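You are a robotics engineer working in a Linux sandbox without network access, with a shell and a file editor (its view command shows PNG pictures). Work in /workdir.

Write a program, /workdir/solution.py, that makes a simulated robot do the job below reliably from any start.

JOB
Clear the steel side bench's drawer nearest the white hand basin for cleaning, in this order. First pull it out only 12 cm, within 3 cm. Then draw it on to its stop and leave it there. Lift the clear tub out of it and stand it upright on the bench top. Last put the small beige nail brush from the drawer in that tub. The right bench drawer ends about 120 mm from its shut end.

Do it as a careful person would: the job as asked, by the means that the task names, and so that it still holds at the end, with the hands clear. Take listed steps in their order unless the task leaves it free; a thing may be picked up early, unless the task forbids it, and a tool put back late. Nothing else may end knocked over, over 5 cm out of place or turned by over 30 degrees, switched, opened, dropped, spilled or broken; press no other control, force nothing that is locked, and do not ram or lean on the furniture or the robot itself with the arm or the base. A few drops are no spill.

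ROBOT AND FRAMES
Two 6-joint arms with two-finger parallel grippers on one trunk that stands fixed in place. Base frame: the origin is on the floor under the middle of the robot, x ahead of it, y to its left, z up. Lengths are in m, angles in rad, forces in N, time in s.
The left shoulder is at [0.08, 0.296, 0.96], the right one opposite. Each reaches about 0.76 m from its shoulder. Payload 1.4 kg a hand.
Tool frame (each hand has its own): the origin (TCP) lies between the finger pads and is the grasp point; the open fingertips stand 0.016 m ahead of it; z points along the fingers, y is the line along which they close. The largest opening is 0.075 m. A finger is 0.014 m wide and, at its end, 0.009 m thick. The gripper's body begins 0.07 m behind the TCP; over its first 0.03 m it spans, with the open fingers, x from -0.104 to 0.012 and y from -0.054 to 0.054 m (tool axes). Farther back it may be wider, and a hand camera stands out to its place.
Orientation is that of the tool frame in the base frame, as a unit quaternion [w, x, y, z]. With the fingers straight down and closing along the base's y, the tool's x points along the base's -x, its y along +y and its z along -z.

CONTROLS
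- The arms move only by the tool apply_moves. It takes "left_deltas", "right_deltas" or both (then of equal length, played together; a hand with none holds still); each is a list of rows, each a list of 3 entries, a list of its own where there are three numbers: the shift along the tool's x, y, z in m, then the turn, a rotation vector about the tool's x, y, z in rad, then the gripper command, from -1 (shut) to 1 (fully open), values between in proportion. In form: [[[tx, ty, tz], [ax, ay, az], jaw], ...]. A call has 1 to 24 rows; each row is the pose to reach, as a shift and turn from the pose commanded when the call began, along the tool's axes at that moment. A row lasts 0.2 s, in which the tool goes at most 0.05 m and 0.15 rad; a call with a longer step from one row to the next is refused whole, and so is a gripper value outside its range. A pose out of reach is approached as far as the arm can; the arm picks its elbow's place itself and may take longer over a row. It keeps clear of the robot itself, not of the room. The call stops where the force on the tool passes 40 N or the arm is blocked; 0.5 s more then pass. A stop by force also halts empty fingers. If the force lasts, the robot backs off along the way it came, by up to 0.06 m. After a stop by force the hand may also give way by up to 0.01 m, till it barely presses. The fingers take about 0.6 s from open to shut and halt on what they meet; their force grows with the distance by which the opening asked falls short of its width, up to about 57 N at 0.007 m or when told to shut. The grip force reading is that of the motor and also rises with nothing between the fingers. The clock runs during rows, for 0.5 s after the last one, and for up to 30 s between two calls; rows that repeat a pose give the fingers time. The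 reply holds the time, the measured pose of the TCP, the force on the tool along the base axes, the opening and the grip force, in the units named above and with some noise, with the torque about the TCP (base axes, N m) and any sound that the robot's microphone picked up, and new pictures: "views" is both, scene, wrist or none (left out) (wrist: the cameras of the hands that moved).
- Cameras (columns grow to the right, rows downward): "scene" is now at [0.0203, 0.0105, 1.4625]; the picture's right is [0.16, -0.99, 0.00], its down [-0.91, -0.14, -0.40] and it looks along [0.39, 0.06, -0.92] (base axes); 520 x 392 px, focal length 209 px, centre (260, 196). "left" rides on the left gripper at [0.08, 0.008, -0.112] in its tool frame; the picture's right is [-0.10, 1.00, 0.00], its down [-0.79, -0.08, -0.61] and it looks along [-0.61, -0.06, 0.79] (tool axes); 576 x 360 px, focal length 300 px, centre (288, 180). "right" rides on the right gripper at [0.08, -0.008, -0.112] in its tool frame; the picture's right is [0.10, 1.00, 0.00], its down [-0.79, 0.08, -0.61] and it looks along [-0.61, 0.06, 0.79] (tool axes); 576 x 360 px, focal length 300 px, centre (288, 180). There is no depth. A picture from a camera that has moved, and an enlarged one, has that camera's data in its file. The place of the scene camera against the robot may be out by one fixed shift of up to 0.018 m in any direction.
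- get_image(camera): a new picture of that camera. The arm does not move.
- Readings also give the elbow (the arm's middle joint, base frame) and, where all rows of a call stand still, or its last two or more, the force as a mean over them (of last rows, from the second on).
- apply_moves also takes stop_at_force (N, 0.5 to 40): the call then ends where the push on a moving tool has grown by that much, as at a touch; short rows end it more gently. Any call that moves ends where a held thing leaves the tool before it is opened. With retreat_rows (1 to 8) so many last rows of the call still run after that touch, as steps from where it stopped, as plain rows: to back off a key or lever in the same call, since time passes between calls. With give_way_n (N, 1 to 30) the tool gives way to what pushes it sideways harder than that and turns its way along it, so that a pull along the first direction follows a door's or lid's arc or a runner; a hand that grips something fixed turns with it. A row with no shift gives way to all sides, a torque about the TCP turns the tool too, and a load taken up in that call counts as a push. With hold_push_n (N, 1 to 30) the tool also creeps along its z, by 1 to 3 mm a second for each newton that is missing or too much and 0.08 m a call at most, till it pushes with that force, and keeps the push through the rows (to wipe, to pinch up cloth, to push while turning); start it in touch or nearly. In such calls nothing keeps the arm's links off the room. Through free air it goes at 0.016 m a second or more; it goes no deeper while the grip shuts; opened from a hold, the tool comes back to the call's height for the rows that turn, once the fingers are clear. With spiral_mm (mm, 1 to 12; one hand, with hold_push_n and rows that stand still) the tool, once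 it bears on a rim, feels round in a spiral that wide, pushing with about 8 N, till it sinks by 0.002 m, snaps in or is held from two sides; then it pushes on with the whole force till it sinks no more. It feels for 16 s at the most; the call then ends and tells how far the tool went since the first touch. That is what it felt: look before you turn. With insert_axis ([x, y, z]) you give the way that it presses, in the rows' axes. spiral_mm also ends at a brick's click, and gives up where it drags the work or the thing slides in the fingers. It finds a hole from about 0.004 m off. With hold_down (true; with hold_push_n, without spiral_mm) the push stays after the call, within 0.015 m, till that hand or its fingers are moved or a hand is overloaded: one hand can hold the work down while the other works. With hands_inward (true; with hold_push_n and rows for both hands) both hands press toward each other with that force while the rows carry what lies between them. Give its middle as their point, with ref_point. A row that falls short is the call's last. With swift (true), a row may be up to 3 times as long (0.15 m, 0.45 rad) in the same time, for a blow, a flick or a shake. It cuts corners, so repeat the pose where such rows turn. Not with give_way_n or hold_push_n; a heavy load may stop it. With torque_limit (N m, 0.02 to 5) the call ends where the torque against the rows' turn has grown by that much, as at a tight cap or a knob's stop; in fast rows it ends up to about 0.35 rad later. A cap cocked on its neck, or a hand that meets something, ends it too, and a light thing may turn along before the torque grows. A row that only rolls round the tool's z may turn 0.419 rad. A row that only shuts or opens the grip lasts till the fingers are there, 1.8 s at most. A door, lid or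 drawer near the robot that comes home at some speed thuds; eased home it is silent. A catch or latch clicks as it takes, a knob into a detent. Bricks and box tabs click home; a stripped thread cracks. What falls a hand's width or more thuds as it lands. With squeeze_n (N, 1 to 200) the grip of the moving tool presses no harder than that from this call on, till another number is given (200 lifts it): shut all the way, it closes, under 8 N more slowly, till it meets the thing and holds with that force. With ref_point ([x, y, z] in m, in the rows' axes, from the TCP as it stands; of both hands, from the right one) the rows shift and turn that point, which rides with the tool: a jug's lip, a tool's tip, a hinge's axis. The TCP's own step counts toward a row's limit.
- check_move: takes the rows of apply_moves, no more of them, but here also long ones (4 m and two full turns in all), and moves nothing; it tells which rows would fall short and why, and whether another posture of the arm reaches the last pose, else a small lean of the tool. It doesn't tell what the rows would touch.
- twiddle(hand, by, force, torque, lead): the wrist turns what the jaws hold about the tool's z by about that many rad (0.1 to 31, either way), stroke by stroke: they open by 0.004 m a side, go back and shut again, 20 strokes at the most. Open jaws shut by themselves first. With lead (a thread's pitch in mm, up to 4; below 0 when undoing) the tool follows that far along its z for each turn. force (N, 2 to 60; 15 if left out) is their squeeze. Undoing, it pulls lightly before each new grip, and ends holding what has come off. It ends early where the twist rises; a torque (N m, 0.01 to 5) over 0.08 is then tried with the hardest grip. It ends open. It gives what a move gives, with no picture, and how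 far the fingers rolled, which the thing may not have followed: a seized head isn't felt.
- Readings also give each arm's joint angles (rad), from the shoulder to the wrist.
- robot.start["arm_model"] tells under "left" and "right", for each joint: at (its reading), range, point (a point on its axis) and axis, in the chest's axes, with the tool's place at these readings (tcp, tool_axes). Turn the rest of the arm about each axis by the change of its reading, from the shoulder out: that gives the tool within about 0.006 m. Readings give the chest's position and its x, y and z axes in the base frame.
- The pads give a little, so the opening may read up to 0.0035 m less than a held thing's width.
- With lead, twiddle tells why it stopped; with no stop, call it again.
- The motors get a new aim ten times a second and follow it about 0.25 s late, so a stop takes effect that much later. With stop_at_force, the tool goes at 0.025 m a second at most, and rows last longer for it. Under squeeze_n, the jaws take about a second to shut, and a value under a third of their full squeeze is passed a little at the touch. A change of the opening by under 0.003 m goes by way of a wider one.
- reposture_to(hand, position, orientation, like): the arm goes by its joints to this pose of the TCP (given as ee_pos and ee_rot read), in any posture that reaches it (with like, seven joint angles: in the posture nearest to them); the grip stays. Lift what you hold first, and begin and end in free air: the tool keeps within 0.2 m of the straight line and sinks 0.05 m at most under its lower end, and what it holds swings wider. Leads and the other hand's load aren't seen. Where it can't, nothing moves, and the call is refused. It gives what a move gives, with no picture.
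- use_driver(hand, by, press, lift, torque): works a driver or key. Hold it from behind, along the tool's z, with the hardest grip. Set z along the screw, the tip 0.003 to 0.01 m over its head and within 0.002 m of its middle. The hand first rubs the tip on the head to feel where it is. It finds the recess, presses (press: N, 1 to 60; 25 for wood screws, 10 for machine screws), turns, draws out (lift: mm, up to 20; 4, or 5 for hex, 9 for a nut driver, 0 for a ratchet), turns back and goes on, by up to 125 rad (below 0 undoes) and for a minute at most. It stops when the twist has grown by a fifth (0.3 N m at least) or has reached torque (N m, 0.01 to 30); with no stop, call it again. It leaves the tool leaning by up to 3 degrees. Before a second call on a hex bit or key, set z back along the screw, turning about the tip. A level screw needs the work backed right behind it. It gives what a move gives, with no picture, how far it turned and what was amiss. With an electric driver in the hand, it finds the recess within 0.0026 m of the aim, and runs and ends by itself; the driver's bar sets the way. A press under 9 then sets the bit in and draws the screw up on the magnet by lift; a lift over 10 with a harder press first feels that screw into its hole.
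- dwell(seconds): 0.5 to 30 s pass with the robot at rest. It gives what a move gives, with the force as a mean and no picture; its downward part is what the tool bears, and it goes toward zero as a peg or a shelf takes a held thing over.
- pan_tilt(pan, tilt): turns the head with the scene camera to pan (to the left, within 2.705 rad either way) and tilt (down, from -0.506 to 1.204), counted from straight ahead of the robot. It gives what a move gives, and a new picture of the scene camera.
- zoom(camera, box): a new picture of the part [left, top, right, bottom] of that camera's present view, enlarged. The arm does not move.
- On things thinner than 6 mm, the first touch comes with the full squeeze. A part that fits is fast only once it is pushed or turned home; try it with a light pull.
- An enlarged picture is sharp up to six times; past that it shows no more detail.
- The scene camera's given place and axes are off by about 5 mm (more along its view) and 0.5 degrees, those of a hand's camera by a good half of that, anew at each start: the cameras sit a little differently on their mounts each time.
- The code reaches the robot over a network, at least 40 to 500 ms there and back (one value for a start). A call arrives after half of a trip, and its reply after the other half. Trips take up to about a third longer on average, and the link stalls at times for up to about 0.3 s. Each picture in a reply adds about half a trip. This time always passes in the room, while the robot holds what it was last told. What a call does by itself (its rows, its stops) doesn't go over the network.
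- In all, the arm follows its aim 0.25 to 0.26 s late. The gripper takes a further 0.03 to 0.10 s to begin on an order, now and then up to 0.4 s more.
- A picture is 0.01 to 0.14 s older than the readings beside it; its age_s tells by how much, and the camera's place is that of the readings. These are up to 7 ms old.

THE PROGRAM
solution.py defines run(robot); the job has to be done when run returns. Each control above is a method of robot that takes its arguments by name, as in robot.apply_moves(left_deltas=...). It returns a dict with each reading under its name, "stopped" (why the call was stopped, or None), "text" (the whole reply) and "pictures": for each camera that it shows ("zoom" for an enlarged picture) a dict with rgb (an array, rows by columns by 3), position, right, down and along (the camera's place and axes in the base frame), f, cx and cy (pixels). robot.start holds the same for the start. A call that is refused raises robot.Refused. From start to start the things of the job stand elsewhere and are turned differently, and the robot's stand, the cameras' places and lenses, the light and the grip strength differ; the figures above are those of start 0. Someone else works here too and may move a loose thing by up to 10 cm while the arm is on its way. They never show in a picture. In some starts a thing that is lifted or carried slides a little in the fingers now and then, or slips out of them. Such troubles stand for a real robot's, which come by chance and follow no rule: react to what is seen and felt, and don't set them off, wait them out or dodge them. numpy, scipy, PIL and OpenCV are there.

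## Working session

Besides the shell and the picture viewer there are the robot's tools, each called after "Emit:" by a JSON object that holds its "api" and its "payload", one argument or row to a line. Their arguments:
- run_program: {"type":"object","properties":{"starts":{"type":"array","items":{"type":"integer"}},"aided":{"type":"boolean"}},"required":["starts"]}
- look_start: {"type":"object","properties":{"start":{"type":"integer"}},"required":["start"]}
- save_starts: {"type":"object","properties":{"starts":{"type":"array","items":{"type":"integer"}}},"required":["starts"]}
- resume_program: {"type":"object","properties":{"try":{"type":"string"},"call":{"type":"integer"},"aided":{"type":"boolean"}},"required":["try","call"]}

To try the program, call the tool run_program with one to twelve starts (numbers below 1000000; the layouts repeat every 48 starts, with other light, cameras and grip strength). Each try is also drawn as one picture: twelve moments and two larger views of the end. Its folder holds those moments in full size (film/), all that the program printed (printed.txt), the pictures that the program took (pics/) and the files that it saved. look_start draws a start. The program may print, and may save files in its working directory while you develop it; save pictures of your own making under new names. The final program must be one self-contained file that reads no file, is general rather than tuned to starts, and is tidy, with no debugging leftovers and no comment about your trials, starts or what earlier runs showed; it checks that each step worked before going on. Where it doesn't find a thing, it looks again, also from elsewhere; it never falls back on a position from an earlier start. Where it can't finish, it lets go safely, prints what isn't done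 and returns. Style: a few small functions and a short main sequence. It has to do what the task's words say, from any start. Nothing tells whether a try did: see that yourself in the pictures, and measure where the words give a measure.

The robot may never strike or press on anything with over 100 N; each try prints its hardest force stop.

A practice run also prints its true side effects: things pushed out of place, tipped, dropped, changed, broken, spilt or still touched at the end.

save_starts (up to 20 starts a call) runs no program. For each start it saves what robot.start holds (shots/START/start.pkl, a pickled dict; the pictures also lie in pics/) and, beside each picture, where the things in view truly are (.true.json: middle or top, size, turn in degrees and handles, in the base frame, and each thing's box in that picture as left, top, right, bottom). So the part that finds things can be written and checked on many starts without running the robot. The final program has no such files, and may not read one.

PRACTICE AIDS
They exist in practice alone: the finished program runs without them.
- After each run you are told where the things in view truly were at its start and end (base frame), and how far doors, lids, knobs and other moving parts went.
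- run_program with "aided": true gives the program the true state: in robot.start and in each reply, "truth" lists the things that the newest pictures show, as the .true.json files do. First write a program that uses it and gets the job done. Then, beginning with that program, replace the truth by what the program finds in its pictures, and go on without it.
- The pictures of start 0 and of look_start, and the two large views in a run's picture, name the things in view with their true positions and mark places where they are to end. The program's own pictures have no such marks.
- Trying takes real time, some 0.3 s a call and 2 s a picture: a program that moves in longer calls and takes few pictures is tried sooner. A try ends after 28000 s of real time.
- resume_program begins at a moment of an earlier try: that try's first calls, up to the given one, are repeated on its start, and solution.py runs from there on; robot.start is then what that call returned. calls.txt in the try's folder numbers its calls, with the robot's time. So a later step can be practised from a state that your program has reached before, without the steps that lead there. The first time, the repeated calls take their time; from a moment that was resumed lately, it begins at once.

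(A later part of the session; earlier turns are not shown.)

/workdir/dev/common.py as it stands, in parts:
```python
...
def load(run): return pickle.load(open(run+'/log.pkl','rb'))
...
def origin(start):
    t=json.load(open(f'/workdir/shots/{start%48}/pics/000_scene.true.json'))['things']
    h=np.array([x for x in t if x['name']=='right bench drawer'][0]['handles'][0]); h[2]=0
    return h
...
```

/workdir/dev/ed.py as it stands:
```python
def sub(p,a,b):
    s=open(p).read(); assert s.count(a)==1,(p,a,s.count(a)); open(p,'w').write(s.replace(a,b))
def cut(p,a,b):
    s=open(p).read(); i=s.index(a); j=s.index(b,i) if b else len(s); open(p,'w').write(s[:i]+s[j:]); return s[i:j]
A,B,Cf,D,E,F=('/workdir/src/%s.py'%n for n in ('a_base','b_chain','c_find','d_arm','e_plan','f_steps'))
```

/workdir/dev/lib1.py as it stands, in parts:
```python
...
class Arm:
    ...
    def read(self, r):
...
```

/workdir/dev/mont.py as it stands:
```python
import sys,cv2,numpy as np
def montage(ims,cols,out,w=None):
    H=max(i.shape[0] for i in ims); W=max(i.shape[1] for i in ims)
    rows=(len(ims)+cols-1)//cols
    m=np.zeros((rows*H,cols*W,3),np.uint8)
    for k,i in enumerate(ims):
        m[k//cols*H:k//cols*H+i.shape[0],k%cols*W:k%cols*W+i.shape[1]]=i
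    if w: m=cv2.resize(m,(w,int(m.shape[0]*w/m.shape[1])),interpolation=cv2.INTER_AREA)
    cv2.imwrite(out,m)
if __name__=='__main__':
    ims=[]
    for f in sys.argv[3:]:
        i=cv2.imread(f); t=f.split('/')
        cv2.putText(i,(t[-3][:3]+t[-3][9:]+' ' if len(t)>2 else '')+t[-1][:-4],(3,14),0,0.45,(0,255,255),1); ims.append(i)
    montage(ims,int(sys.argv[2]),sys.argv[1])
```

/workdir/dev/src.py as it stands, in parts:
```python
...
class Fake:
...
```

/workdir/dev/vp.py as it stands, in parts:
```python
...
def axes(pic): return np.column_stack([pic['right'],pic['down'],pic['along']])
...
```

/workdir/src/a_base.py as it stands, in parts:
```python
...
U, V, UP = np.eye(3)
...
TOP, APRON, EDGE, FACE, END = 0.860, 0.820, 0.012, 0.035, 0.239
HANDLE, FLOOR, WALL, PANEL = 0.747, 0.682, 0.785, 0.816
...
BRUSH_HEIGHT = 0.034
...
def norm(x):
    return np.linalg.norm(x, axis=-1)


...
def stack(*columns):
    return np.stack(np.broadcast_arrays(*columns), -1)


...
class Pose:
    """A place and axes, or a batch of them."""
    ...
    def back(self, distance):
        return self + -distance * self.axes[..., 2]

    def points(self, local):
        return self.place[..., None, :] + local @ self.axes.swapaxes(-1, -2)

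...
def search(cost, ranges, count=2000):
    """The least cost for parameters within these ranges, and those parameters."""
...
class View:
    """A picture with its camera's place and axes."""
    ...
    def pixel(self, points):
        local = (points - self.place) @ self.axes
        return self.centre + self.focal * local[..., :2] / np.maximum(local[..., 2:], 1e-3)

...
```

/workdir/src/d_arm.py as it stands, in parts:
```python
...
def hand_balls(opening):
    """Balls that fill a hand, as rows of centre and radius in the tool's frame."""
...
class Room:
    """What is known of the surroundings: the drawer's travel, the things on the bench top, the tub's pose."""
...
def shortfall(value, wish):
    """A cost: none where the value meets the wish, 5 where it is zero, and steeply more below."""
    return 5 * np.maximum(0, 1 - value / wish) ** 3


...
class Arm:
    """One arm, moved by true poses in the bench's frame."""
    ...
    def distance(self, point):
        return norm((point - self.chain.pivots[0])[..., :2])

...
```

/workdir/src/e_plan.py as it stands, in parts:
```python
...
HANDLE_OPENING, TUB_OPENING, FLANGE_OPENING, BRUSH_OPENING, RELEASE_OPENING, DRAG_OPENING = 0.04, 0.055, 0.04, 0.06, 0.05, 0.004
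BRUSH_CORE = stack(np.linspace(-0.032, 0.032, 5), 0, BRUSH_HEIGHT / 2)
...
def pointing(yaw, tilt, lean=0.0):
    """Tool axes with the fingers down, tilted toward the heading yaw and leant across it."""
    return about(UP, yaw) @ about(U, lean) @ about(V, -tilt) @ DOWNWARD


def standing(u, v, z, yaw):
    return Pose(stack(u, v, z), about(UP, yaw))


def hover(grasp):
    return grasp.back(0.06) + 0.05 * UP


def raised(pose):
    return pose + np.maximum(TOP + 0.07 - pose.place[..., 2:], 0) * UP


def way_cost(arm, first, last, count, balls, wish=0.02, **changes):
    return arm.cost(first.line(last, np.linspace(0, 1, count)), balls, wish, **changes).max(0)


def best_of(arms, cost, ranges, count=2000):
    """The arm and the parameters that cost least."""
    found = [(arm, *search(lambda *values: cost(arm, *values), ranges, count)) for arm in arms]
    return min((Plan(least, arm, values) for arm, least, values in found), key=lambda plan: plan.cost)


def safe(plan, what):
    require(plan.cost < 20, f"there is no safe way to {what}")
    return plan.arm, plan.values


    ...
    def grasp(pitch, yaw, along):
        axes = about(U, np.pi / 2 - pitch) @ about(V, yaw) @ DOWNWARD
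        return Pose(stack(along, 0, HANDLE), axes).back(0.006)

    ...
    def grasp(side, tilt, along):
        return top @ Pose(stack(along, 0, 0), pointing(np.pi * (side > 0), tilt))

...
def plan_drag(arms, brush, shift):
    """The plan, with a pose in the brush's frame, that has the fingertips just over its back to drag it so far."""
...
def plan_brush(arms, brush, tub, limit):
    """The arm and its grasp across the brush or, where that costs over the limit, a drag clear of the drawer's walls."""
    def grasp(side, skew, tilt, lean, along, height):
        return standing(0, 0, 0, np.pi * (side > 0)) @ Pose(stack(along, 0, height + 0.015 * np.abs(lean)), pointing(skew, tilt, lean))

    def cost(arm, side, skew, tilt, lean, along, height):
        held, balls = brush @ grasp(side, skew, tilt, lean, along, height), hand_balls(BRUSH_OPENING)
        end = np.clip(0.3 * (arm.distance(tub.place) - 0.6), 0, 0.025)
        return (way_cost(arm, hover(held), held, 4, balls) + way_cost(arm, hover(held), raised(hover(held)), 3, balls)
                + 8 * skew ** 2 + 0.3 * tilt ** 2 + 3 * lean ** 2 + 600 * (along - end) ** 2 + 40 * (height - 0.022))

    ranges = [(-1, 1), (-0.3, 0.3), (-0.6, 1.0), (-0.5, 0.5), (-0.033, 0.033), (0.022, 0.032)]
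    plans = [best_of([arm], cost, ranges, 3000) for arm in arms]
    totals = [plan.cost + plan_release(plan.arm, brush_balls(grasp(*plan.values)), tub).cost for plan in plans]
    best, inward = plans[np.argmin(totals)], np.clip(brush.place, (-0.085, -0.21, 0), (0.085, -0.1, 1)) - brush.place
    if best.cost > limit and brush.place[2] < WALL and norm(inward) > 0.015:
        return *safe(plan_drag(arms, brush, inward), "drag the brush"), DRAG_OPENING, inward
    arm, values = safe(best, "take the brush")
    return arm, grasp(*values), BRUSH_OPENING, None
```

Emit:
{"api": "run_program", "payload": {
  "starts": [40,41,44,35,19],
  "aided": true
}}

```text
start 40: the program ran to its end; ended at 583 s after 182 calls; force stops 0; side effects: nail brush was dropped, not set down; picture: runs/030_start40/film.png
truly, at the start (base frame, m): right bench drawer middle [0.858, 0.142, 0.714], slid to 0.0 (shut 0.0, open 0.36); steel pan middle [0.567, 0.422, 0.91], turned -45.0 degrees; middle bench drawer middle [0.571, 0.429, 0.714], slid to 0.0 (shut 0.0, open 0.36); left bench drawer middle [0.284, 0.716, 0.714], slid to 0.0 (shut 0.0, open 0.36)
truly, at the end (base frame, m): right bench drawer middle [0.603, -0.112, 0.714], slid to 0.3599 (shut 0.0, open 0.36); clear tub middle [0.687, 0.131, 0.91], turned -157.0 degrees; side bench top [0.615, 0.544, 0.86], turned -135.0 degrees; nail brush middle [0.787, -0.054, 0.698], turned -74.0 degrees; flour scoop middle [0.395, 0.591, 0.887], turned -43.0 degrees; steel pan middle [0.567, 0.422, 0.91], turned -45.0 degrees; tray of chicken breast middle [0.233, 0.752, 0.884], turned -47.0 degrees; middle bench drawer middle [0.571, 0.429, 0.714], slid to 0.0 (shut 0.0, open 0.36)
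truly, parts that move: right bench drawer slides from 0 (shut) to 360 (open) mm: 0 at the start, 0 to 360 on the way, 359.9 at the end; middle bench drawer slides from 0 (shut) to 360 (open) mm: 0 at the start, 0 to 0 on the way, 0 at the end; left bench drawer slides from 0 (shut) to 360 (open) mm: 0 at the start, 0 to 0 on the way, 0 at the end
at [-0.092 -0.212  0.698] tilt 0 err [0. 1.] w 0.035
at [-0.072 -0.102  0.698] tilt 0 err [-2.  3.] w 0.036
Trouble while trying to put the brush in the tub: there is no safe way to drag the brush
Trouble while trying to put the brush in the tub: there is no safe way to drag the brush
Trouble while trying to put the brush in the tub: there is no safe way to drag the brush
Trouble while trying to put the brush in the tub: there is no safe way to drag the brush
Trouble while trying to put the brush in the tub: there is no safe way to drag the brush
Trouble while trying to put the brush in the tub: there is no safe way to drag the brush
Trouble while trying to put the brush in the tub: there is no safe way to drag the brush
Trouble while trying to put the brush in the tub: there is no safe way to drag the brush
Trouble while trying to put the brush in the tub: there is no safe way to drag the brush
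Trouble while trying to put the brush in the tub: there is no safe way to drag the brush
Trouble while trying to put the brush in the tub: there is no safe way to drag the brush
Not done: could not put the brush in the tub, nor do what comes after
END out 0.3599 tub [-0.113  0.078  0.86 ] 0 brush [ 0.202 -0.06  -0.183]

start 41: the program ran to its end; ended at 993 s after 276 calls; force stops 0; side effects: nail brush was dropped, not set down; picture: runs/030_start41/film.png
truly, at the start (base frame, m): right bench drawer middle [0.752, 0.178, 0.714], slid to 0.0 (shut 0.0, open 0.36); steel pan middle [0.461, 0.457, 0.91], turned -45.0 degrees; middle bench drawer middle [0.465, 0.465, 0.714], slid to 0.0 (shut 0.0, open 0.36)
truly, at the end (base frame, m): right bench drawer middle [0.497, -0.077, 0.714], slid to 0.3598 (shut 0.0, open 0.36); clear tub middle [0.711, 0.127, 0.91], turned 79.0 degrees; side bench top [0.509, 0.58, 0.86], turned -135.0 degrees; nail brush middle [0.612, 0.098, 0.698], turned 35.0 degrees; steel pan middle [0.461, 0.457, 0.91], turned -45.0 degrees; flour scoop middle [0.289, 0.626, 0.887], turned -43.0 degrees; middle bench drawer middle [0.465, 0.465, 0.714], slid to 0.0 (shut 0.0, open 0.36); tea towel middle [0.634, 0.719, 0.863]
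truly, parts that move: right bench drawer slides from 0 (shut) to 360 (open) mm: 0 at the start, 0 to 360 on the way, 359.8 at the end; middle bench drawer slides from 0 (shut) to 360 (open) mm: 0 at the start, 0 to 0 on the way, 0 at the end
at [-0.091 -0.228  0.698] tilt 77 err [-0.  1.] w 0.033
Trouble while trying to put the brush in the tub: there is no safe way to drag the brush
Trouble while trying to put the brush in the tub: the brush was moved
Trouble while trying to put the brush in the tub: the brush was moved
at [-0.072 -0.059  0.699] tilt 90 err [-8. 10.] w 0.033
Trouble while trying to put the brush in the tub: the left arm was stopped (stopped in row 11 (left hand): the held thing left the tool; the commanded pose is now the measured one)
at [-0.087 -0.053  0.699] tilt 90 err [-5.  4.] w 0.033
Trouble while trying to put the brush in the tub: there is no safe way to drag the brush
Trouble while trying to put the brush in the tub: there is no safe way to drag the brush
Trouble while trying to put the brush in the tub: there is no safe way to drag the brush
Trouble while trying to put the brush in the tub: there is no safe way to drag the brush
Trouble while trying to put the brush in the tub: there is no safe way to drag the brush
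Trouble while trying to put the brush in the tub: there is no safe way to drag the brush
Not done: could not put the brush in the tub, nor do what comes after
END out 0.3598 tub [0.007 0.141 0.86 ] 0 brush [-0.049 -0.091 -0.183]

start 44: the program ran to its end; ended at 622 s after 170 calls; force stops 0; side effects: none; picture: runs/030_start44/film.png
truly, at the start (base frame, m): right bench drawer middle [0.929, 0.001, 0.714], slid to 0.0 (shut 0.0, open 0.36); side bench top [0.686, 0.403, 0.86], turned -135.0 degrees; flour scoop middle [0.466, 0.45, 0.887], turned -43.0 degrees; tray of chicken breast middle [0.304, 0.61, 0.884], turned -47.0 degrees; left bench drawer middle [0.354, 0.575, 0.714], slid to 0.0 (shut 0.0, open 0.36); steel pan middle [0.638, 0.28, 0.91], turned -45.0 degrees; middle bench drawer middle [0.641, 0.288, 0.714], slid to 0.0 (shut 0.0, open 0.36)
truly, at the end (base frame, m): right bench drawer middle [0.674, -0.254, 0.714], slid to 0.36 (shut 0.0, open 0.36); clear tub middle [0.786, -0.048, 0.91], turned -96.0 degrees; side bench top [0.686, 0.403, 0.86], turned -135.0 degrees; nail brush middle [0.878, -0.239, 0.698], turned 82.0 degrees; flour scoop middle [0.466, 0.45, 0.887], turned -43.0 degrees; tray of chicken breast middle [0.304, 0.61, 0.884], turned -47.0 degrees; left bench drawer middle [0.354, 0.575, 0.714], slid to 0.0 (shut 0.0, open 0.36); steel pan middle [0.638, 0.28, 0.91], turned -45.0 degrees
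truly, parts that move: right bench drawer slides from 0 (shut) to 360 (open) mm: 0 at the start, 0 to 360 on the way, 360 at the end; left bench drawer slides from 0 (shut) to 360 (open) mm: 0 at the start, 0 to 0 on the way, 0 at the end; middle bench drawer slides from 0 (shut) to 360 (open) mm: 0 at the start, 0 to 0 on the way, 0 at the end
at [-0.134 -0.163  0.698] tilt 0 err [2. 2.] w 0.036
at [-0.083 -0.139  0.698] tilt 180 err [ 1. 10.] w 0.035
Trouble while trying to put the brush in the tub: there is no safe way to drag the brush
Trouble while trying to put the brush in the tub: there is no safe way to drag the brush
Trouble while trying to put the brush in the tub: there is no safe way to drag the brush
Trouble while trying to put the brush in the tub: there is no safe way to drag the brush
Trouble while trying to put the brush in the tub: there is no safe way to drag the brush
Trouble while trying to put the brush in the tub: there is no safe way to drag the brush
Trouble while trying to put the brush in the tub: there is no safe way to drag the brush
Trouble while trying to put the brush in the tub: there is no safe way to drag the brush
Trouble while trying to put the brush in the tub: there is no safe way to drag the brush
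Trouble while trying to put the brush in the tub: there is no safe way to drag the brush
Trouble while trying to put the brush in the tub: there is no safe way to drag the brush
Trouble while trying to put the brush in the tub: there is no safe way to drag the brush
Not done: could not put the brush in the tub, nor do what comes after
END out 0.36 tub [-0.066  0.071  0.86 ] 0 brush [ 0.2   -0.07  -0.183]

start 35: the program ran to its end; ended at 466 s after 140 calls; force stops 0; side effects: none; picture: runs/030_start35/film.png
truly, at the start (base frame, m): right bench drawer middle [0.787, 0.213, 0.714], slid to 0.0 (shut 0.0, open 0.36); steel pan middle [0.496, 0.492, 0.91], turned -45.0 degrees; middle bench drawer middle [0.5, 0.5, 0.714], slid to 0.0 (shut 0.0, open 0.36)
truly, at the end (base frame, m): right bench drawer middle [0.533, -0.041, 0.714], slid to 0.3595 (shut 0.0, open 0.36); clear tub middle [0.652, 0.187, 0.91], turned 121.0 degrees; side bench top [0.544, 0.615, 0.86], turned -135.0 degrees; nail brush middle [0.783, 0.062, 0.698], turned 7.0 degrees; steel pan middle [0.496, 0.492, 0.91], turned -45.0 degrees; flour scoop middle [0.325, 0.662, 0.887], turned -43.0 degrees; middle bench drawer middle [0.5, 0.5, 0.714], slid to 0.0 (shut 0.0, open 0.36)
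truly, parts that move: right bench drawer slides from 0 (shut) to 360 (open) mm: 0 at the start, 0 to 360 on the way, 359.5 at the end; middle bench drawer slides from 0 (shut) to 360 (open) mm: 0 at the start, 0 to 0 on the way, 0 at the end
at [-0.094 -0.172  0.698] tilt 0 err [-0.  3.] w 0.035
at [-0.103 -0.174  0.698] tilt 0 err [0. 4.] w 0.035
Trouble while trying to put the brush in the tub: there is no safe way to drag the brush
Trouble while trying to put the brush in the tub: there is no safe way to drag the brush
Trouble while trying to put the brush in the tub: there is no safe way to drag the brush
Trouble while trying to put the brush in the tub: there is no safe way to drag the brush
Trouble while trying to put the brush in the tub: there is no safe way to drag the brush
Trouble while trying to put the brush in the tub: there is no safe way to drag the brush
Trouble while trying to put the brush in the tub: there is no safe way to drag the brush
Trouble while trying to put the brush in the tub: there is no safe way to drag the brush
Trouble while trying to put the brush in the tub: there is no safe way to drag the brush
Trouble while trying to put the brush in the tub: there is no safe way to drag the brush
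Trouble while trying to put the brush in the tub: there is no safe way to drag the brush
Trouble while trying to put the brush in the tub: there is no safe way to drag the brush
Not done: could not put the brush in the tub, nor do what comes after
END out 0.3595 tub [-0.077  0.093  0.86 ] 0 brush [ 0.181  0.004 -0.179]

start 19: the program ran to its end; ended at 533 s after 185 calls; force stops 0; side effects: nail brush was dropped, not set down; picture: runs/030_start19/film.png
truly, at the start (base frame, m): right bench drawer middle [0.858, 0.072, 0.714], slid to 0.0 (shut 0.0, open 0.36); steel pan middle [0.567, 0.351, 0.91], turned -45.0 degrees; flour scoop middle [0.395, 0.52, 0.887], turned -43.0 degrees; middle bench drawer middle [0.571, 0.359, 0.714], slid to 0.0 (shut 0.0, open 0.36); left bench drawer middle [0.284, 0.646, 0.714], slid to 0.0 (shut 0.0, open 0.36); tray of chicken breast middle [0.233, 0.681, 0.884], turned -47.0 degrees
truly, at the end (base frame, m): right bench drawer middle [0.604, -0.183, 0.714], slid to 0.3594 (shut 0.0, open 0.36); clear tub middle [0.717, 0.061, 0.91], turned -172.0 degrees; side bench top [0.615, 0.474, 0.86], turned -135.0 degrees; nail brush middle [0.729, 0.038, 0.881], turned 20.0 degrees; flour scoop middle [0.395, 0.52, 0.887], turned -43.0 degrees; steel pan middle [0.567, 0.351, 0.91], turned -45.0 degrees; tray of chicken breast middle [0.233, 0.681, 0.884], turned -47.0 degrees; left bench drawer middle [0.284, 0.646, 0.714], slid to 0.0 (shut 0.0, open 0.36); middle bench drawer middle [0.571, 0.359, 0.714], slid to 0.0 (shut 0.0, open 0.36)
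truly, parts that move: right bench drawer slides from 0 (shut) to 360 (open) mm: 0 at the start, 0 to 360 on the way, 359.4 at the end; middle bench drawer slides from 0 (shut) to 360 (open) mm: 0 at the start, 0 to 0 on the way, 0 at the end; left bench drawer slides from 0 (shut) to 360 (open) mm: 0 at the start, 0 to 0 on the way, 0 at the end
at [-0.12  -0.246  0.698] tilt 0 err [1. 3.] w 0.035
Trouble while trying to put the brush in the tub: the right arm was stopped (stopped in row 9 (right hand): the held thing left the tool; the commanded pose is now the measured one)
at [-0.124 -0.253  0.698] tilt 0 err [1. 2.] w 0.035
Trouble while trying to put the brush in the tub: the right arm was stopped (stopped in row 11 (right hand): the held thing left the tool; the commanded pose is now the measured one)
at [-0.134 -0.259  0.698] tilt 0 err [0. 2.] w 0.035
at [-0.028 -0.066  0.698] tilt 180 err [-10.   2.] w 0.035
at [ 0.049 -0.076  0.699] tilt 90 err [-3.  6.] 
Done.
END out 0.3594 tub [-0.092  0.099  0.86 ] 0 brush [ 0.025 -0.008  0.004]
```

```bash
cd /workdir; cp dev/final_a.py solution.py; for r in 40 41 44 35 19; do echo == $r; grep -B1 -E "(dropping|carry_brush).release . rows 5" runs/030_start$r/detail.txt | grep -E "in hand" | sed -E 's/ +/ /g; s/put_brush.//' | cut -c1-170; grep TEXT runs/030_start$r/detail.txt | grep -v "stops so" | cut -c1-110; done; grep -A12 -m1 "search plan_drag [0-9][0-9]" runs/030_start40/detail.txt | cut -c1-150 | head -5
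```

```text
== 40
  328 TEXT heard: thud
  394 TEXT heard: thud
== 41
  249 TEXT heard: thud
  566 TEXT stopped in row 11 (left hand): the held thing left the tool; the commanded pose is now the measured
  634 TEXT heard: thud
== 44
 380 #119 dropping.release r rows 1 f [-3 -6 -3] w 0.0351 g 58 at [-0.082 -0.113 0.978] lag [1 2 4] 1 | in hand [25 -4 9] foot 0.917 tilt 143
  310 TEXT heard: thud, thud
== 35
  182 TEXT heard: thud
  246 TEXT heard: thud
== 19
 513 #176 dropping.carry_brush.release r rows 1 f [0 1 0] w 0.0330 g 56 at [-0.077 0.081 0.979] lag [0 1 1] 0 | in hand [ 22 0 -10] foot 0.914 tilt 87
  185 TEXT stopped in row 9 (right hand): the held thing left the tool; the commanded pose is now the measured
  236 TEXT stopped in row 11 (right hand): the held thing left the tool; the commanded pose is now the measure
  301 TEXT heard: thud
  359 TEXT heard: thud
  401   search plan_drag 589.7 [1.433, -0.6, 0.5]
  401   search plan_drag 167.6 [-2.122, 0.8, 0.5]
  401 FAILED there is no safe way to drag the brush
  401   reg 207 [ 0.2 -0.3 -0.3] [-5.  5.  1.]
  401   find clear tub head 0.682 0.21 [0.099 0.039 0.682] 60 err [ 212.  -39. -178.] -8 tilt 0
```

```bash
cd /workdir; python3 - <<'E'
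import glob
from PIL import Image
ims=[]
for r in (40,41,44,35):
    zs=sorted(glob.glob(f'runs/030_start{r}/pics/*_zoom.png')); ims.append(Image.open(zs[-2]).convert('RGB'))
W=Image.new('RGB',(1040,784))
for i,im in enumerate(ims): W.paste(im.resize((520,392)),(520*(i%2),392*(i//2)))
W.save('view/a.png')
E
for r in 40 41 44 35; do tail -40 runs/030_start$r/detail.txt | grep -E "find nail brush head 0.682|search plan_(brush|drag)" | tail -4 | cut -c1-130; done
```

```text
  401   search plan_brush 681.0 [0.467, 0.3, 0.894, 0.5, -0.021, 0.031]
  401   search plan_brush 983.3 [-0.268, -0.3, 0.878, -0.5, 0.015, 0.031]
  401   search plan_drag 589.7 [1.433, -0.6, 0.5]
  401   search plan_drag 167.6 [-2.121, 0.8, 0.5]
  964   search plan_brush 10.8 [-0.626, 0.126, 1.0, -0.094, -0.033, 0.022]
  964   search plan_brush 11.2 [-0.127, 0.127, 1.0, -0.094, -0.033, 0.022]
  964   search plan_drag 25.0 [-2.89, -0.6, 0.357]
  964   search plan_drag 35.9 [-2.125, -0.6, 0.5]
  389   search plan_brush 11958.9 [0.548, 0.3, 1.0, 0.5, -0.033, 0.032]
  389   search plan_brush 1297.1 [-0.707, -0.3, 1.0, -0.5, -0.033, 0.032]
  389   search plan_drag 9024.9 [1.6, -0.6, 0.5]
  389   search plan_drag 475.4 [2.471, -0.6, 0.5]
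  255   search plan_brush 228.6 [0.213, 0.3, -0.596, 0.5, 0.033, 0.032]
  255   search plan_brush 311.6 [-0.408, 0.181, 1.0, 0.5, -0.033, 0.032]
  255   search plan_drag 224.2 [-2.703, -0.6, 0.5]
  255   search plan_drag 526.3 [1.0, 0.8, -0.5]
```

View /workdir/view/a.png

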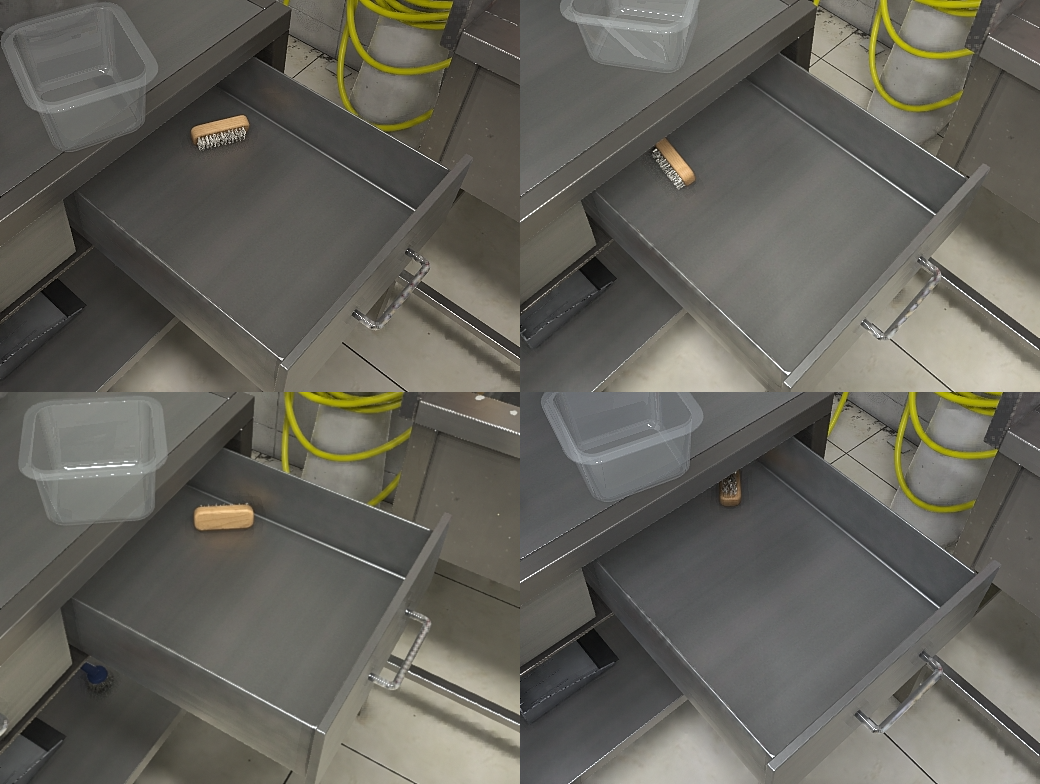

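```bash
cd /workdir; python3 - <<'E'
import glob,re
for f in sorted(glob.glob('runs/0[123]*/detail.txt')):
    if f[5:8] in ('022','023','024'): continue
    L=[l for l in open(f).read().split('\n') if 'stops so far' not in l]
    for i,l in enumerate(L):
        if 'TEXT' in l and 'left the tool' in l:
            prev=[x for x in L[:i] if re.search(r'#\d+',x)][-1]; nxt=[x for x in L[i:] if re.search(r'#\d+',x)][0]
            tk=[x for x in L[:i] if '.take ' in x][-1]
            g=lambda x: re.search(r'at \[(.*?)\]',x)[1].split()
            w=re.search(r' w (\S+)',tk)[1]
            print(f[5:-11], 'w',w, 'took %s t%s'%(','.join(g(tk)),tk.split()[0]), '| after', prev.split()[2].split('.')[-1], '| lost at %s t%s'%(','.join(g(nxt)), l.split()[0]))
E
```

```text
Traceback (most recent call last):
  File "<stdin>", line 7, in <module>
IndexError: list index out of range
```

```bash
cd /workdir; python3 - <<'E'
import glob,re
for f in sorted(glob.glob('runs/0[123]*/detail.txt')):
    if f[5:8] in ('022','023','024') or f[5:8]<'017': continue
    L=[l for l in open(f).read().split('\n') if 'stops so far' not in l]
    for i,l in enumerate(L):
        if 'TEXT' in l and 'left the tool' in l:
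          try:
            prev=[x for x in L[:i] if re.search(r'#\d+',x)][-1]; nxt=[x for x in L[i:] if re.search(r'#\d+',x)][0]
            tk=[x for x in L[:i] if '.take ' in x][-1]
            g=lambda x: re.search(r'at \[(.*?)\]',x)[1].split()
            w=re.search(r' w (\S+)',tk)[1]
            print(f[5:-11], 'w',w, 'took %s t%s'%(','.join(g(tk)),tk.split()[0]), '| after', prev.split()[2].split('.')[-1], '| lost at %s t%s'%(','.join(g(nxt)), l.split()[0]))
          except Exception as e: print(f,e)
E
```

```text
017_start2 w 0.0349 took -0.103,-0.236,0.711 t211 | after move | lost at -0.111,-0.206,0.922 t220
019_start15 w 0.0170 took 0.021,-0.117,0.771 t121 | after lift | lost at 0.016,-0.122,0.798 t124
019_start20 w 0.0355 took 0.,-0.246,0.707 t218 | after lift | lost at -0.027,-0.246,0.808 t225
019_start4 w 0.0172 took 0.088,-0.235,0.768 t129 | after move | lost at 0.093,-0.222,0.92 t135
019_start4 w 0.0171 took 0.093,-0.252,0.765 t208 | after move | lost at 0.1,-0.235,0.948 t215
021_start31 w 0.0355 took -0.061,-0.158,0.706 t437 | after lift | lost at -0.067,-0.173,0.812 t444
021_start38 w 0.0169 took 0.093,-0.247,0.761 t154 | after move | lost at 0.102,-0.233,0.975 t162
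025_start31 w 0.0352 took -0.064,-0.157,0.706 t282 | after lift | lost at -0.067,-0.165,0.797 t288
025_start50 w 0.0170 took 0.07,-0.192,0.771 t151 | after move | lost at 0.082,-0.19,0.904 t156
025_start51 w 0.0167 took 0.043,-0.093,0.763 t118 | after move | lost at 0.053,-0.173,0.903 t125
025_start61 w 0.0329 took -0.1,-0.171,0.705 t255 | after lift | lost at -0.105,-0.184,0.82 t261
025_start88 w 0.0171 took 0.03,-0.221,0.77 t224 | after move | lost at 0.037,-0.205,0.924 t230
026_start64 w 0.0353 took -0.073,-0.24,0.707 t301 | after lift | lost at -0.094,-0.213,0.799 t308
026_start64 w 0.0365 took -0.093,-0.226,0.716 t365 | after lift | lost at -0.108,-0.209,0.815 t372
030_start19 w 0.0355 took -0.095,-0.223,0.713 t179 | after lift | lost at -0.099,-0.227,0.777 t185
030_start19 w 0.0351 took -0.1,-0.233,0.711 t230 | after lift | lost at -0.103,-0.236,0.796 t236
030_start41 w 0.0333 took -0.079,-0.053,0.706 t560 | after lift | lost at -0.091,-0.081,0.796 t566
```

```bash
cd /workdir; cat dev/t5.py | head -40; cat dev/src.py; python3 - <<'E'
import json,collections,numpy as np
c=collections.defaultdict(list)
for s in range(48):
    t=json.load(open(f'/workdir/shots/{s}/pics/000_scene.true.json'))['things']
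    h=np.array([x for x in t if x['name']=='right bench drawer'][0]['handles'][0])
    c[tuple(np.round(h[:2],2).tolist())].append(s)
for k,v in sorted(c.items()): print(k,v)
E
```

```text
exec(open('/workdir/dev/src.py').read())
_best=best_of
def best_of(arms,cost,ranges,count=2000):
    t=time.time(); found=[(*search(lambda *v:cost(arm,*v),ranges,count),arm) for arm in arms]
    least,values,arm=min(found,key=lambda e:e[0])
    print('   ',sys._getframe(1).f_code.co_name[5:],arm.side[0],np.round([f[0] for f in found],1),np.round(values,3).tolist(),'%.0fs'%(time.time()-t))
    return Plan(least,arm,values)
def safe(plan,what): return plan.arm,plan.values
def margins(arm,pose,balls,**ch):
    joints,spare,_=arm.chain.inverse(pose); play=np.minimum(joints-arm.chain.limits[:,0],arm.chain.limits[:,1]-joints)
    c,r=arm.balls(pose,balls); g=arm.room.gap(c,**ch)-r
    return 'gap %.0f(b%d) spare %.0f play %.2f(j%d)'%(1000*g.min(),g.argmin(),1000*spare,play.min(),play.argmin())
def show_tub(arm,tub,held,goal,tip):
    free,high,over,down=tub_way(tub,held,goal,tip); o=hand_balls(TUB_OPENING)
    print('       pick',margins(arm,tub@held,o,tub=tub),'| high',margins(arm,high@held,o),'| down',margins(arm,down@held,o,tub=goal),'| up',margins(arm,hover(down@held),o,tub=goal),'| rim %.0f'%(1000*arm.room.gap(goal.points(RIM),tub=None).min()))
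def logged(r):
    v=View(list(r['pictures'].values())[0]); v.place,v.axes,v.seen=r['view']; return v
def setup(run):
    s=C.snum(run); L=C.load(run); O=C.origin(s); bench=Pose(*L[-1][1]['bench'])
    room=Room(bench); robot=Fake(L[0][1]); arms=[Arm(robot,x,room) for x in ('left','right')]; room.out=0.36
    T=[C.tr(r) for n,r in L if 'nail brush' in C.tr(r) and 'clear tub' in C.tr(r) and C.tr(r)['right bench drawer']['now']>0.35][0]
    tub=true_pose(T,'clear tub',O); brush=true_pose(T,'nail brush',O)
    room.clutter=Clutter(logged([r for n,r in L if 'view' in r and n.startswith(('stand_tub.overview','overview'))][0]))
    print(s,np.round((-O@C.BR)[:2],2),tub.place[:2],round(yaw_of(tub)),brush.place[:2],round(yaw_of(brush)))
    return room,arms,tub,brush
if __name__=='__main__':
  for run in sys.argv[1:]:
    room,arms,tub,brush=setup('runs/'+run)
    for _ in range(4):
        arm,held,_,goal,tip=plan_tub(arms,tub,brush); show_tub(arm,tub,held,goal,tip); tub=goal
        if tub.place[2]>WALL: break
    room.tub=goal
    arm,held,_,drag=plan_brush(arms,brush,goal,3); print(drag); print('       ',margins(arm,brush@held,hand_balls(BRUSH_OPENING))); load=brush_balls(held)
    rel=plan_release(arm,load,goal).values; print('       ',margins(arm,goal@rel,hand_balls(RELEASE_OPENING)),'brush z',np.round(rel.points(load[:,:3])[[0,-1],2],3))
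import os; os.environ['OPENBLAS_NUM_THREADS']='1'
import sys,pickle,json,time,glob; sys.path.insert(0,'/workdir/dev')
exec(''.join(open(f).read() for f in sorted(glob.glob('/workdir/src/[a-f]_*.py'))))
import common as C
from mont import montage
class Fake:
    def __init__(s,start): s.start=start
def true_pose(T,name,O):
    t=T[name]; p=(np.array(t['centre'])-O)@C.BR; p[2]=t['foot_top_z'][0]
    return Pose(p,about(UP,np.radians(t['yaw']+45)))
def yaw_of(p): return np.degrees(np.arctan2(p.axes[1,0],p.axes[0,0]))
def perr(f,t): return '%.2f(%.0f,%.0f,%.0f)'%(f[0],*(1000*(f[1].place[:2]-t.place[:2])),wrap(yaw_of(f[1])-yaw_of(t),180))
(0.61, 0.03) [14, 23, 27, 41]
(0.64, -0.0) [0, 4, 6, 7, 9, 11, 12, 15, 17, 18, 24, 28, 29, 31, 33, 34, 38, 45, 46]
(0.64, 0.07) [2, 3, 10, 22, 25, 30, 32, 35]
(0.64, 0.14) [26, 36, 42]
(0.68, -0.04) [5, 13]
(0.68, 0.03) [1, 8, 16, 37, 39, 43, 47]
(0.71, -0.07) [19, 21]
(0.71, -0.0) [20, 40]
(0.78, -0.14) [44]
```

```bash
cd /workdir; cat > dev/rear.py <<'E'
exec(open('/workdir/dev/src.py').read())
def stand(s):
    st = pickle.load(open('/workdir/shots/%d/start.pkl' % s, 'rb')); room = Room(Pose(C.origin(s), C.BR)); room.out = 0.36
    class Bare:
        def gap(self, p): return np.ones(p.shape[:-1])
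    room.clutter = Bare(); room.tub = standing(-0.09, 0.1, TOP, 0.0)
    return room, [Arm(Fake(st), x, room) for x in ('left', 'right')]
def drag_with(arms, brush, shift, tilts, leans):
    def touch(yaw, tilt, lean): return Pose((0, 0, BRUSH_HEIGHT + 0.008), pointing(yaw, tilt, lean)).back(0.016)
    def cost(arm, yaw, tilt, lean):
        over, balls = brush @ touch(yaw, tilt, lean), hand_balls(DRAG_OPENING)
        return way_cost(arm, hover(over), over, 4, balls) + arm.cost(over + shift, balls) + 2 * (tilt ** 2 + lean ** 2)
    return best_of(arms, cost, [(-np.pi, np.pi), tilts, leans], 1500)
if __name__ == '__main__':
  for s in map(int, sys.argv[1:]):
    room, arms = stand(s); print('stand', s)
    for v in (0.08, 0.04, 0.0, -0.04):
        line = ' v %5.2f' % v
        for u in (-0.13, -0.05, 0.05, 0.13):
            brush = standing(u, v, FLOOR, 0.0); inward = np.clip(brush.place, (-0.085, -0.21, 0), (0.085, -0.1, 1)) - brush.place
            a, b = drag_with(arms, brush, inward, (-0.6, 0.8), (-0.5, 0.5)), drag_with(arms, brush, inward, (-0.9, 1.1), (-1.3, 1.3))
            line += ' | %4.0f > %4.0f %s t%4.1f l%4.1f' % (min(a.cost, 999), min(b.cost, 999), b.arm.side[0], *b.values[1:])
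        print(line, flush=True)
E
(python3 dev/rear.py 41 0 2 > view/o1.txt &  python3 dev/rear.py 16 40 44 > view/o2.txt; wait); cat view/o1.txt view/o2.txt
```

```text
stand 41
 v  0.08 |  199 >  187 l t 1.1 l-0.1 |  199 >  187 r t 1.1 l-0.0 |  209 >  188 l t 1.1 l-0.7 |  290 >  204 r t 1.1 l-0.5
 v  0.04 |   16 >   14 l t-0.7 l 0.0 |   16 >   14 l t-0.7 l 0.1 |   24 >   15 l t 1.1 l-0.7 |   31 >   21 r t 1.0 l 0.5
 v  0.00 |    1 >    1 r t-0.2 l 0.5 |    1 >    1 r t-0.2 l 0.5 |    1 >    1 r t-0.0 l-0.5 |    2 >    1 r t-0.2 l-0.6
 v -0.04 |    0 >    0 l t 0.1 l 0.1 |    0 >    0 r t-0.1 l 0.3 |    0 >    0 r t-0.1 l-0.3 |    0 >    0 r t-0.1 l-0.5
stand 0
 v  0.08 |  199 >  187 l t 1.1 l-0.3 |  199 >  187 r t 1.1 l-0.1 |  253 >  192 l t 1.0 l-1.0 |  397 >  236 r t 1.1 l-0.6
 v  0.04 |   16 >   15 l t-0.7 l 0.2 |   21 >   15 l t 1.1 l-0.7 |   27 >   16 l t 1.0 l-1.0 |   57 >   24 r t 0.0 l-1.0
 v  0.00 |    1 >    1 r t-0.2 l 0.5 |    1 >    1 r t-0.2 l 0.5 |    1 >    1 r t-0.2 l-0.6 |    2 >    1 r t-0.2 l-0.8
 v -0.04 |    0 >    0 r t-0.1 l 0.2 |    0 >    0 r t-0.1 l-0.3 |    0 >    0 r t-0.1 l-0.4 |    1 >    1 r t-0.1 l-0.6
stand 2
 v  0.08 |  201 >  187 l t 1.1 l-0.2 |  200 >  187 l t 1.1 l-0.2 |  218 >  188 l t 1.1 l-0.9 |  421 >  241 l t 0.9 l-1.2
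 v  0.04 |   16 >   15 l t-0.7 l 0.1 |   16 >   14 l t-0.7 l 0.1 |   30 >   15 l t 1.1 l-0.8 |  142 >   40 l t 0.1 l-1.3
 v  0.00 |    1 >    1 l t-0.1 l 0.5 |    1 >    1 l t 0.1 l 0.6 |    2 >    1 r t-0.1 l-0.8 |   15 >    2 r t-0.3 l-0.9
 v -0.04 |    0 >    0 l t 0.1 l 0.1 |    0 >    0 l t 0.3 l 0.2 |    1 >    1 r t-0.2 l 0.5 |    2 >    1 r t-0.2 l-0.7
stand 16
 v  0.08 |  200 >  187 l t 1.1 l-0.2 |  199 >  187 l t 1.1 l-0.4 |  306 >  200 l t 1.0 l-1.0 |  810 >  463 r t 1.1 l-0.6
 v  0.04 |   16 >   15 l t-0.7 l 0.2 |   21 >   15 l t 1.1 l-0.7 |   62 >   19 l t 0.9 l-1.1 |  272 >   95 r t-0.1 l-1.0
 v  0.00 |    1 >    1 r t-0.2 l 0.6 |    2 >    1 r t-0.1 l 0.7 |    6 >    2 r t-0.1 l 0.9 |   57 >   10 r t 0.2 l 1.0
 v -0.04 |    0 >    0 l t 0.3 l 0.1 |    1 >    1 r t-0.1 l 0.5 |    1 >    1 r t-0.1 l-0.6 |    4 >    1 r t-0.2 l-0.8
stand 40
 v  0.08 |  199 >  187 l t 1.1 l-0.4 |  218 >  189 l t 1.1 l-0.7 |  601 >  340 l t-0.7 l 0.9 |  999 >  656 r t 1.1 l-0.7
 v  0.04 |   25 >   20 r t 0.9 l-0.7 |   43 >   16 l t 1.1 l-0.7 |  184 >   59 r t 1.0 l-0.7 |  482 >  187 r t-0.2 l-1.0
 v  0.00 |    2 >    1 r t-0.3 l 0.6 |    3 >    1 r t-0.1 l-0.8 |   26 >    4 r t-0.2 l-0.9 |  158 >   39 r t 0.1 l 1.0
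 v -0.04 |    0 >    0 r t-0.2 l 0.4 |    1 >    1 r t-0.1 l 0.5 |    2 >    1 r t-0.1 l-0.7 |   30 >    4 r t-0.1 l 1.0
stand 44
 v  0.08 |  276 >  199 r t 1.1 l-0.4 |  443 >  259 r t 1.1 l-0.6 |  962 >  532 r t 1.0 l-1.1 |  999 >  999 r t 1.0 l-1.1
 v  0.04 |   35 >   19 r t 1.1 l-0.5 |  119 >   26 r t 0.7 l-0.9 |  408 >  133 r t 0.7 l-1.0 |  999 >  465 r t 0.5 l-1.2
 v  0.00 |    2 >    1 r t-0.3 l 0.7 |   11 >    2 r t 0.1 l-0.9 |  136 >   25 r t-0.2 l-1.0 |  582 >  188 r t 0.1 l-1.2
 v -0.04 |    1 >    1 r t-0.1 l 0.6 |    1 >    1 r t-0.2 l 0.6 |   27 >    3 r t-0.2 l-1.0 |  274 >   58 r t-0.3 l-1.1
```

```bash
cd /workdir; python3 - <<'E'
exec(open('/workdir/dev/ed.py').read())
sub(E,'''def hover(grasp):
    return grasp.back(0.06) + 0.05 * UP
''','''def hover(grasp):
    """A pose behind and above a grasp, and out from under the bench top."""
    above = grasp.back(0.06) + 0.05 * UP
    return above + np.minimum(EDGE - 0.03 - above.place[..., 1:2], 0) * (grasp.place[..., 2:] < APRON) * V
''')
sub(E,'''    def touch(yaw, tilt, lean):
        return Pose((0, 0, BRUSH_HEIGHT + 0.008), pointing(yaw, tilt, lean)).back(0.016)

    def cost(arm, yaw, tilt, lean):
        over, balls = brush @ touch(yaw, tilt, lean), hand_balls(DRAG_OPENING)
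        return way_cost(arm, hover(over), over, 4, balls) + arm.cost(over + shift, balls) + 2 * (tilt ** 2 + lean ** 2)

    plan = best_of(arms, cost, [(-np.pi, np.pi), (-0.6, 0.8), (-0.5, 0.5)])
''','''    def touch(yaw, tilt, lean, along):
        return Pose(stack(along, 0, BRUSH_HEIGHT + 0.008 * (1 + lean ** 2)), pointing(yaw, tilt, lean)).back(0.016)

    def cost(arm, yaw, tilt, lean, along):
        over, balls = brush @ touch(yaw, tilt, lean, along), hand_balls(DRAG_OPENING)
        return (way_cost(arm, hover(over), over, 4, balls) + arm.cost(over + shift, balls)
                + tilt ** 2 + lean ** 2 + 1000 * along ** 2)

    plan = best_of(arms, cost, [(-np.pi, np.pi), (-0.9, 1.1), (-1.2, 1.2), (-0.03, 0.03)], 3000)
''')
sub(E,'''        end = np.clip(0.3 * (arm.distance(tub.place) - 0.6), 0, 0.025)
        return (way_cost(arm, hover(held), held, 4, balls) + way_cost(arm, hover(held), raised(hover(held)), 3, balls)
''','''        end = np.clip(0.3 * (arm.distance(tub.place) - 0.6), 0, 0.025)
        rear = brush.points(BRUSH_CORE)[:, 1].max() + (hover(held).place - held.place)[..., 1]
        return (way_cost(arm, hover(held), held, 4, balls) + way_cost(arm, hover(held), raised(hover(held)), 3, balls)
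                + shortfall(EDGE - 0.019 - rear, 0.02) * in_drawer
''')
sub(E,'''    ranges = [(-1, 1), (-0.3, 0.3), (-0.6, 1.0), (-0.5, 0.5), (-0.033, 0.033), (0.022, 0.032)]
''','''    in_drawer = brush.place[2] < WALL
    ranges = [(-1, 1), (-0.3, 0.3), (-0.6, 1.0), (-0.5, 0.5), (-0.033, 0.033), (0.022, 0.032)]
''')
sub(E,'''    if best.cost > limit and brush.place[2] < WALL and norm(inward) > 0.015:
        return *safe(plan_drag(arms, brush, inward), "drag the brush"), DRAG_OPENING, inward
''','''    if best.cost > limit and in_drawer and norm(inward) > 0.015:
        with suppress(Failed):
            return *safe(plan_drag(arms, brush, inward), "drag the brush"), DRAG_OPENING, inward
''')
E
cat > dev/rear2.py <<'E'
exec(open('/workdir/dev/rear.py').read().split("if __name__")[0])
rng = np.random.default_rng(1)
for s in map(int, sys.argv[1:]):
    room, arms = stand(s); print('stand', s)
    for v in (0.1, 0.06, 0.02, -0.02):
        line = ' v %5.2f' % v
        for u in (-0.13, -0.05, 0.05, 0.13):
            brush = standing(u, v, FLOOR, rng.uniform(0, 3.14)); inward = np.clip(brush.place, (-0.085, -0.21, 0), (0.085, -0.1, 1)) - brush.place
            b = plan_drag(arms, brush, inward)
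            line += ' | %4.0f %s %2.0fdeg' % (min(b.cost, 999), b.arm.side[0], np.degrees(np.arccos(-b.values.axes[2, 2])))
        print(line, flush=True)
E
(python3 dev/rear2.py 41 0 2 > view/o1.txt &  python3 dev/rear2.py 16 40 44 > view/o2.txt; wait); cat view/o1.txt view/o2.txt
```

```text
stand 41
 v  0.10 |  122 r 63deg |  345 l 66deg |  251 l 66deg |  406 r 67deg
 v  0.06 |   13 r 57deg |    9 r 59deg |   23 l 76deg |    9 r 54deg
 v  0.02 |    1 r 34deg |    2 l 46deg |    1 r 37deg |    1 r 41deg
 v -0.02 |    0 r 17deg |    0 r 20deg |    0 r 25deg |    0 r 33deg
stand 0
 v  0.10 |  258 l 63deg |  129 r 63deg |  207 l 71deg |  198 r 66deg
 v  0.06 |   16 l 39deg |   15 r 57deg |    8 r 55deg |   80 r 64deg
 v  0.02 |    2 r 48deg |    1 r 34deg |    1 r 40deg |    1 r 47deg
 v -0.02 |    0 r 19deg |    0 r 22deg |    0 r 29deg |    0 r 38deg
stand 2
 v  0.10 |  134 l 63deg |  192 l 64deg |  134 l 69deg |  462 l 78deg
 v  0.06 |   52 l 64deg |    8 r 52deg |   10 l 62deg |   48 l 75deg
 v  0.02 |    1 l 35deg |    1 r 41deg |    1 r 48deg |    2 r 57deg
 v -0.02 |    0 l 19deg |    0 l 23deg |    0 r 37deg |    1 r 47deg
stand 16
 v  0.10 |  122 l 64deg |  345 l 70deg |  252 l 74deg |  639 l 67deg
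 v  0.06 |   14 l 35deg |    9 r 54deg |   39 l 78deg |   47 r 62deg
 v  0.02 |    1 r 39deg |    2 l 50deg |    2 r 56deg |    6 r 61deg
 v -0.02 |    0 l 23deg |    0 r 34deg |    1 r 42deg |    1 r 47deg
stand 40
 v  0.10 |  259 l 64deg |  130 l 67deg |  266 l 63deg |  460 r 81deg
 v  0.06 |   17 r 59deg |   16 r 59deg |   30 r 62deg |  263 r 65deg
 v  0.02 |    2 r 47deg |    1 r 50deg |    2 r 56deg |   17 r 60deg
 v -0.02 |    0 r 33deg |    0 r 38deg |    1 r 48deg |    2 r 57deg
stand 44
 v  0.10 |  140 r 66deg |  302 r 68deg |  463 r 67deg |  999 r 78deg
 v  0.06 |   52 r 64deg |   13 r 57deg |   83 r 62deg |  426 r 70deg
 v  0.02 |    1 r 46deg |    2 r 55deg |   23 r 60deg |  120 r 64deg
 v -0.02 |    0 r 38deg |    1 r 47deg |    2 r 55deg |   91 r 69deg
```

```bash
cd /workdir; python3 - <<'E'
import json,numpy as np
t=json.load(open('/workdir/shots/0/pics/000_scene.true.json'))['things']
d=[x for x in t if x['name']=='right bench drawer'][0]; print(d)
V=np.array([1,1,0])/2**.5; print('middle v',(np.array(d['centre'])-d['handles'][0])@V)
E
python3 - <<'E'
import glob
from PIL import Image
for r in (35,41): print(r,[p.split('/')[-1] for p in sorted(glob.glob(f'/workdir/runs/030_start{r}/pics/*t.png'))][-6:])
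E
```

```text
{'name': 'right bench drawer', 'centre': [0.787, 0.142, 0.714], 'handles': [[0.641, -0.004, 0.75]], 'moves': 'slides', 'axis': [-0.71, -0.71, 0.0], 'now': 0.0, 'shut_open': [0.0, 0.36], 'box': [239, 101, 315, 161]}
middle v 0.20647518010647187
35 ['042_left.png', '045_left.png', '075_left.png', '077_left.png', '099_left.png', '101_left.png']
41 ['250_left.png', '264_left.png', '277_left.png', '290_left.png', '303_left.png', '316_left.png']
```

```bash
cd /workdir; python3 - <<'E'
exec(open('/workdir/dev/src.py').read())
from PIL import Image
S=pickle.load(open('/tmp/d/b1.pkl','rb'))
c=[]
for s in S:
    p=s['view'][0]
    if p[2]<1.4:
        v=View(s['pic']); v.place,v.axes,v.seen=s['view']
        far=p[1]+(EDGE-p[1])*(p[2]-FLOOR)/(p[2]-APRON) if p[2]>APRON+0.01 else 9
        px=v.pixel(np.array([0,0.13,FLOOR]))
        if 0<px[0]<576 and 5<px[1]<360: c.append((far,len(c),v))
c.sort(reverse=True); T=[]
for far,_,v in c[:40:10]:
    im=v.rgb.copy()
    for d in (0.05,0.1,0.15,0.2):
        for u in (-0.178,-0.09,0,0.09,0.178): cv2.circle(im,v.pixel(np.array([u,d,FLOOR])).astype(int).tolist(),2,(255,0,0) if d!=0.1 else (0,255,0),-1)
    T.append((255*(im/255.)**0.7).astype(np.uint8)); print(far)
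Image.fromarray(np.vstack([np.hstack(T[:2]),np.hstack(T[2:4])])).save('view/a.png')
E
```

```text
9
0.7355755880198174
0.3312092626675597
0.31382333288083586
```

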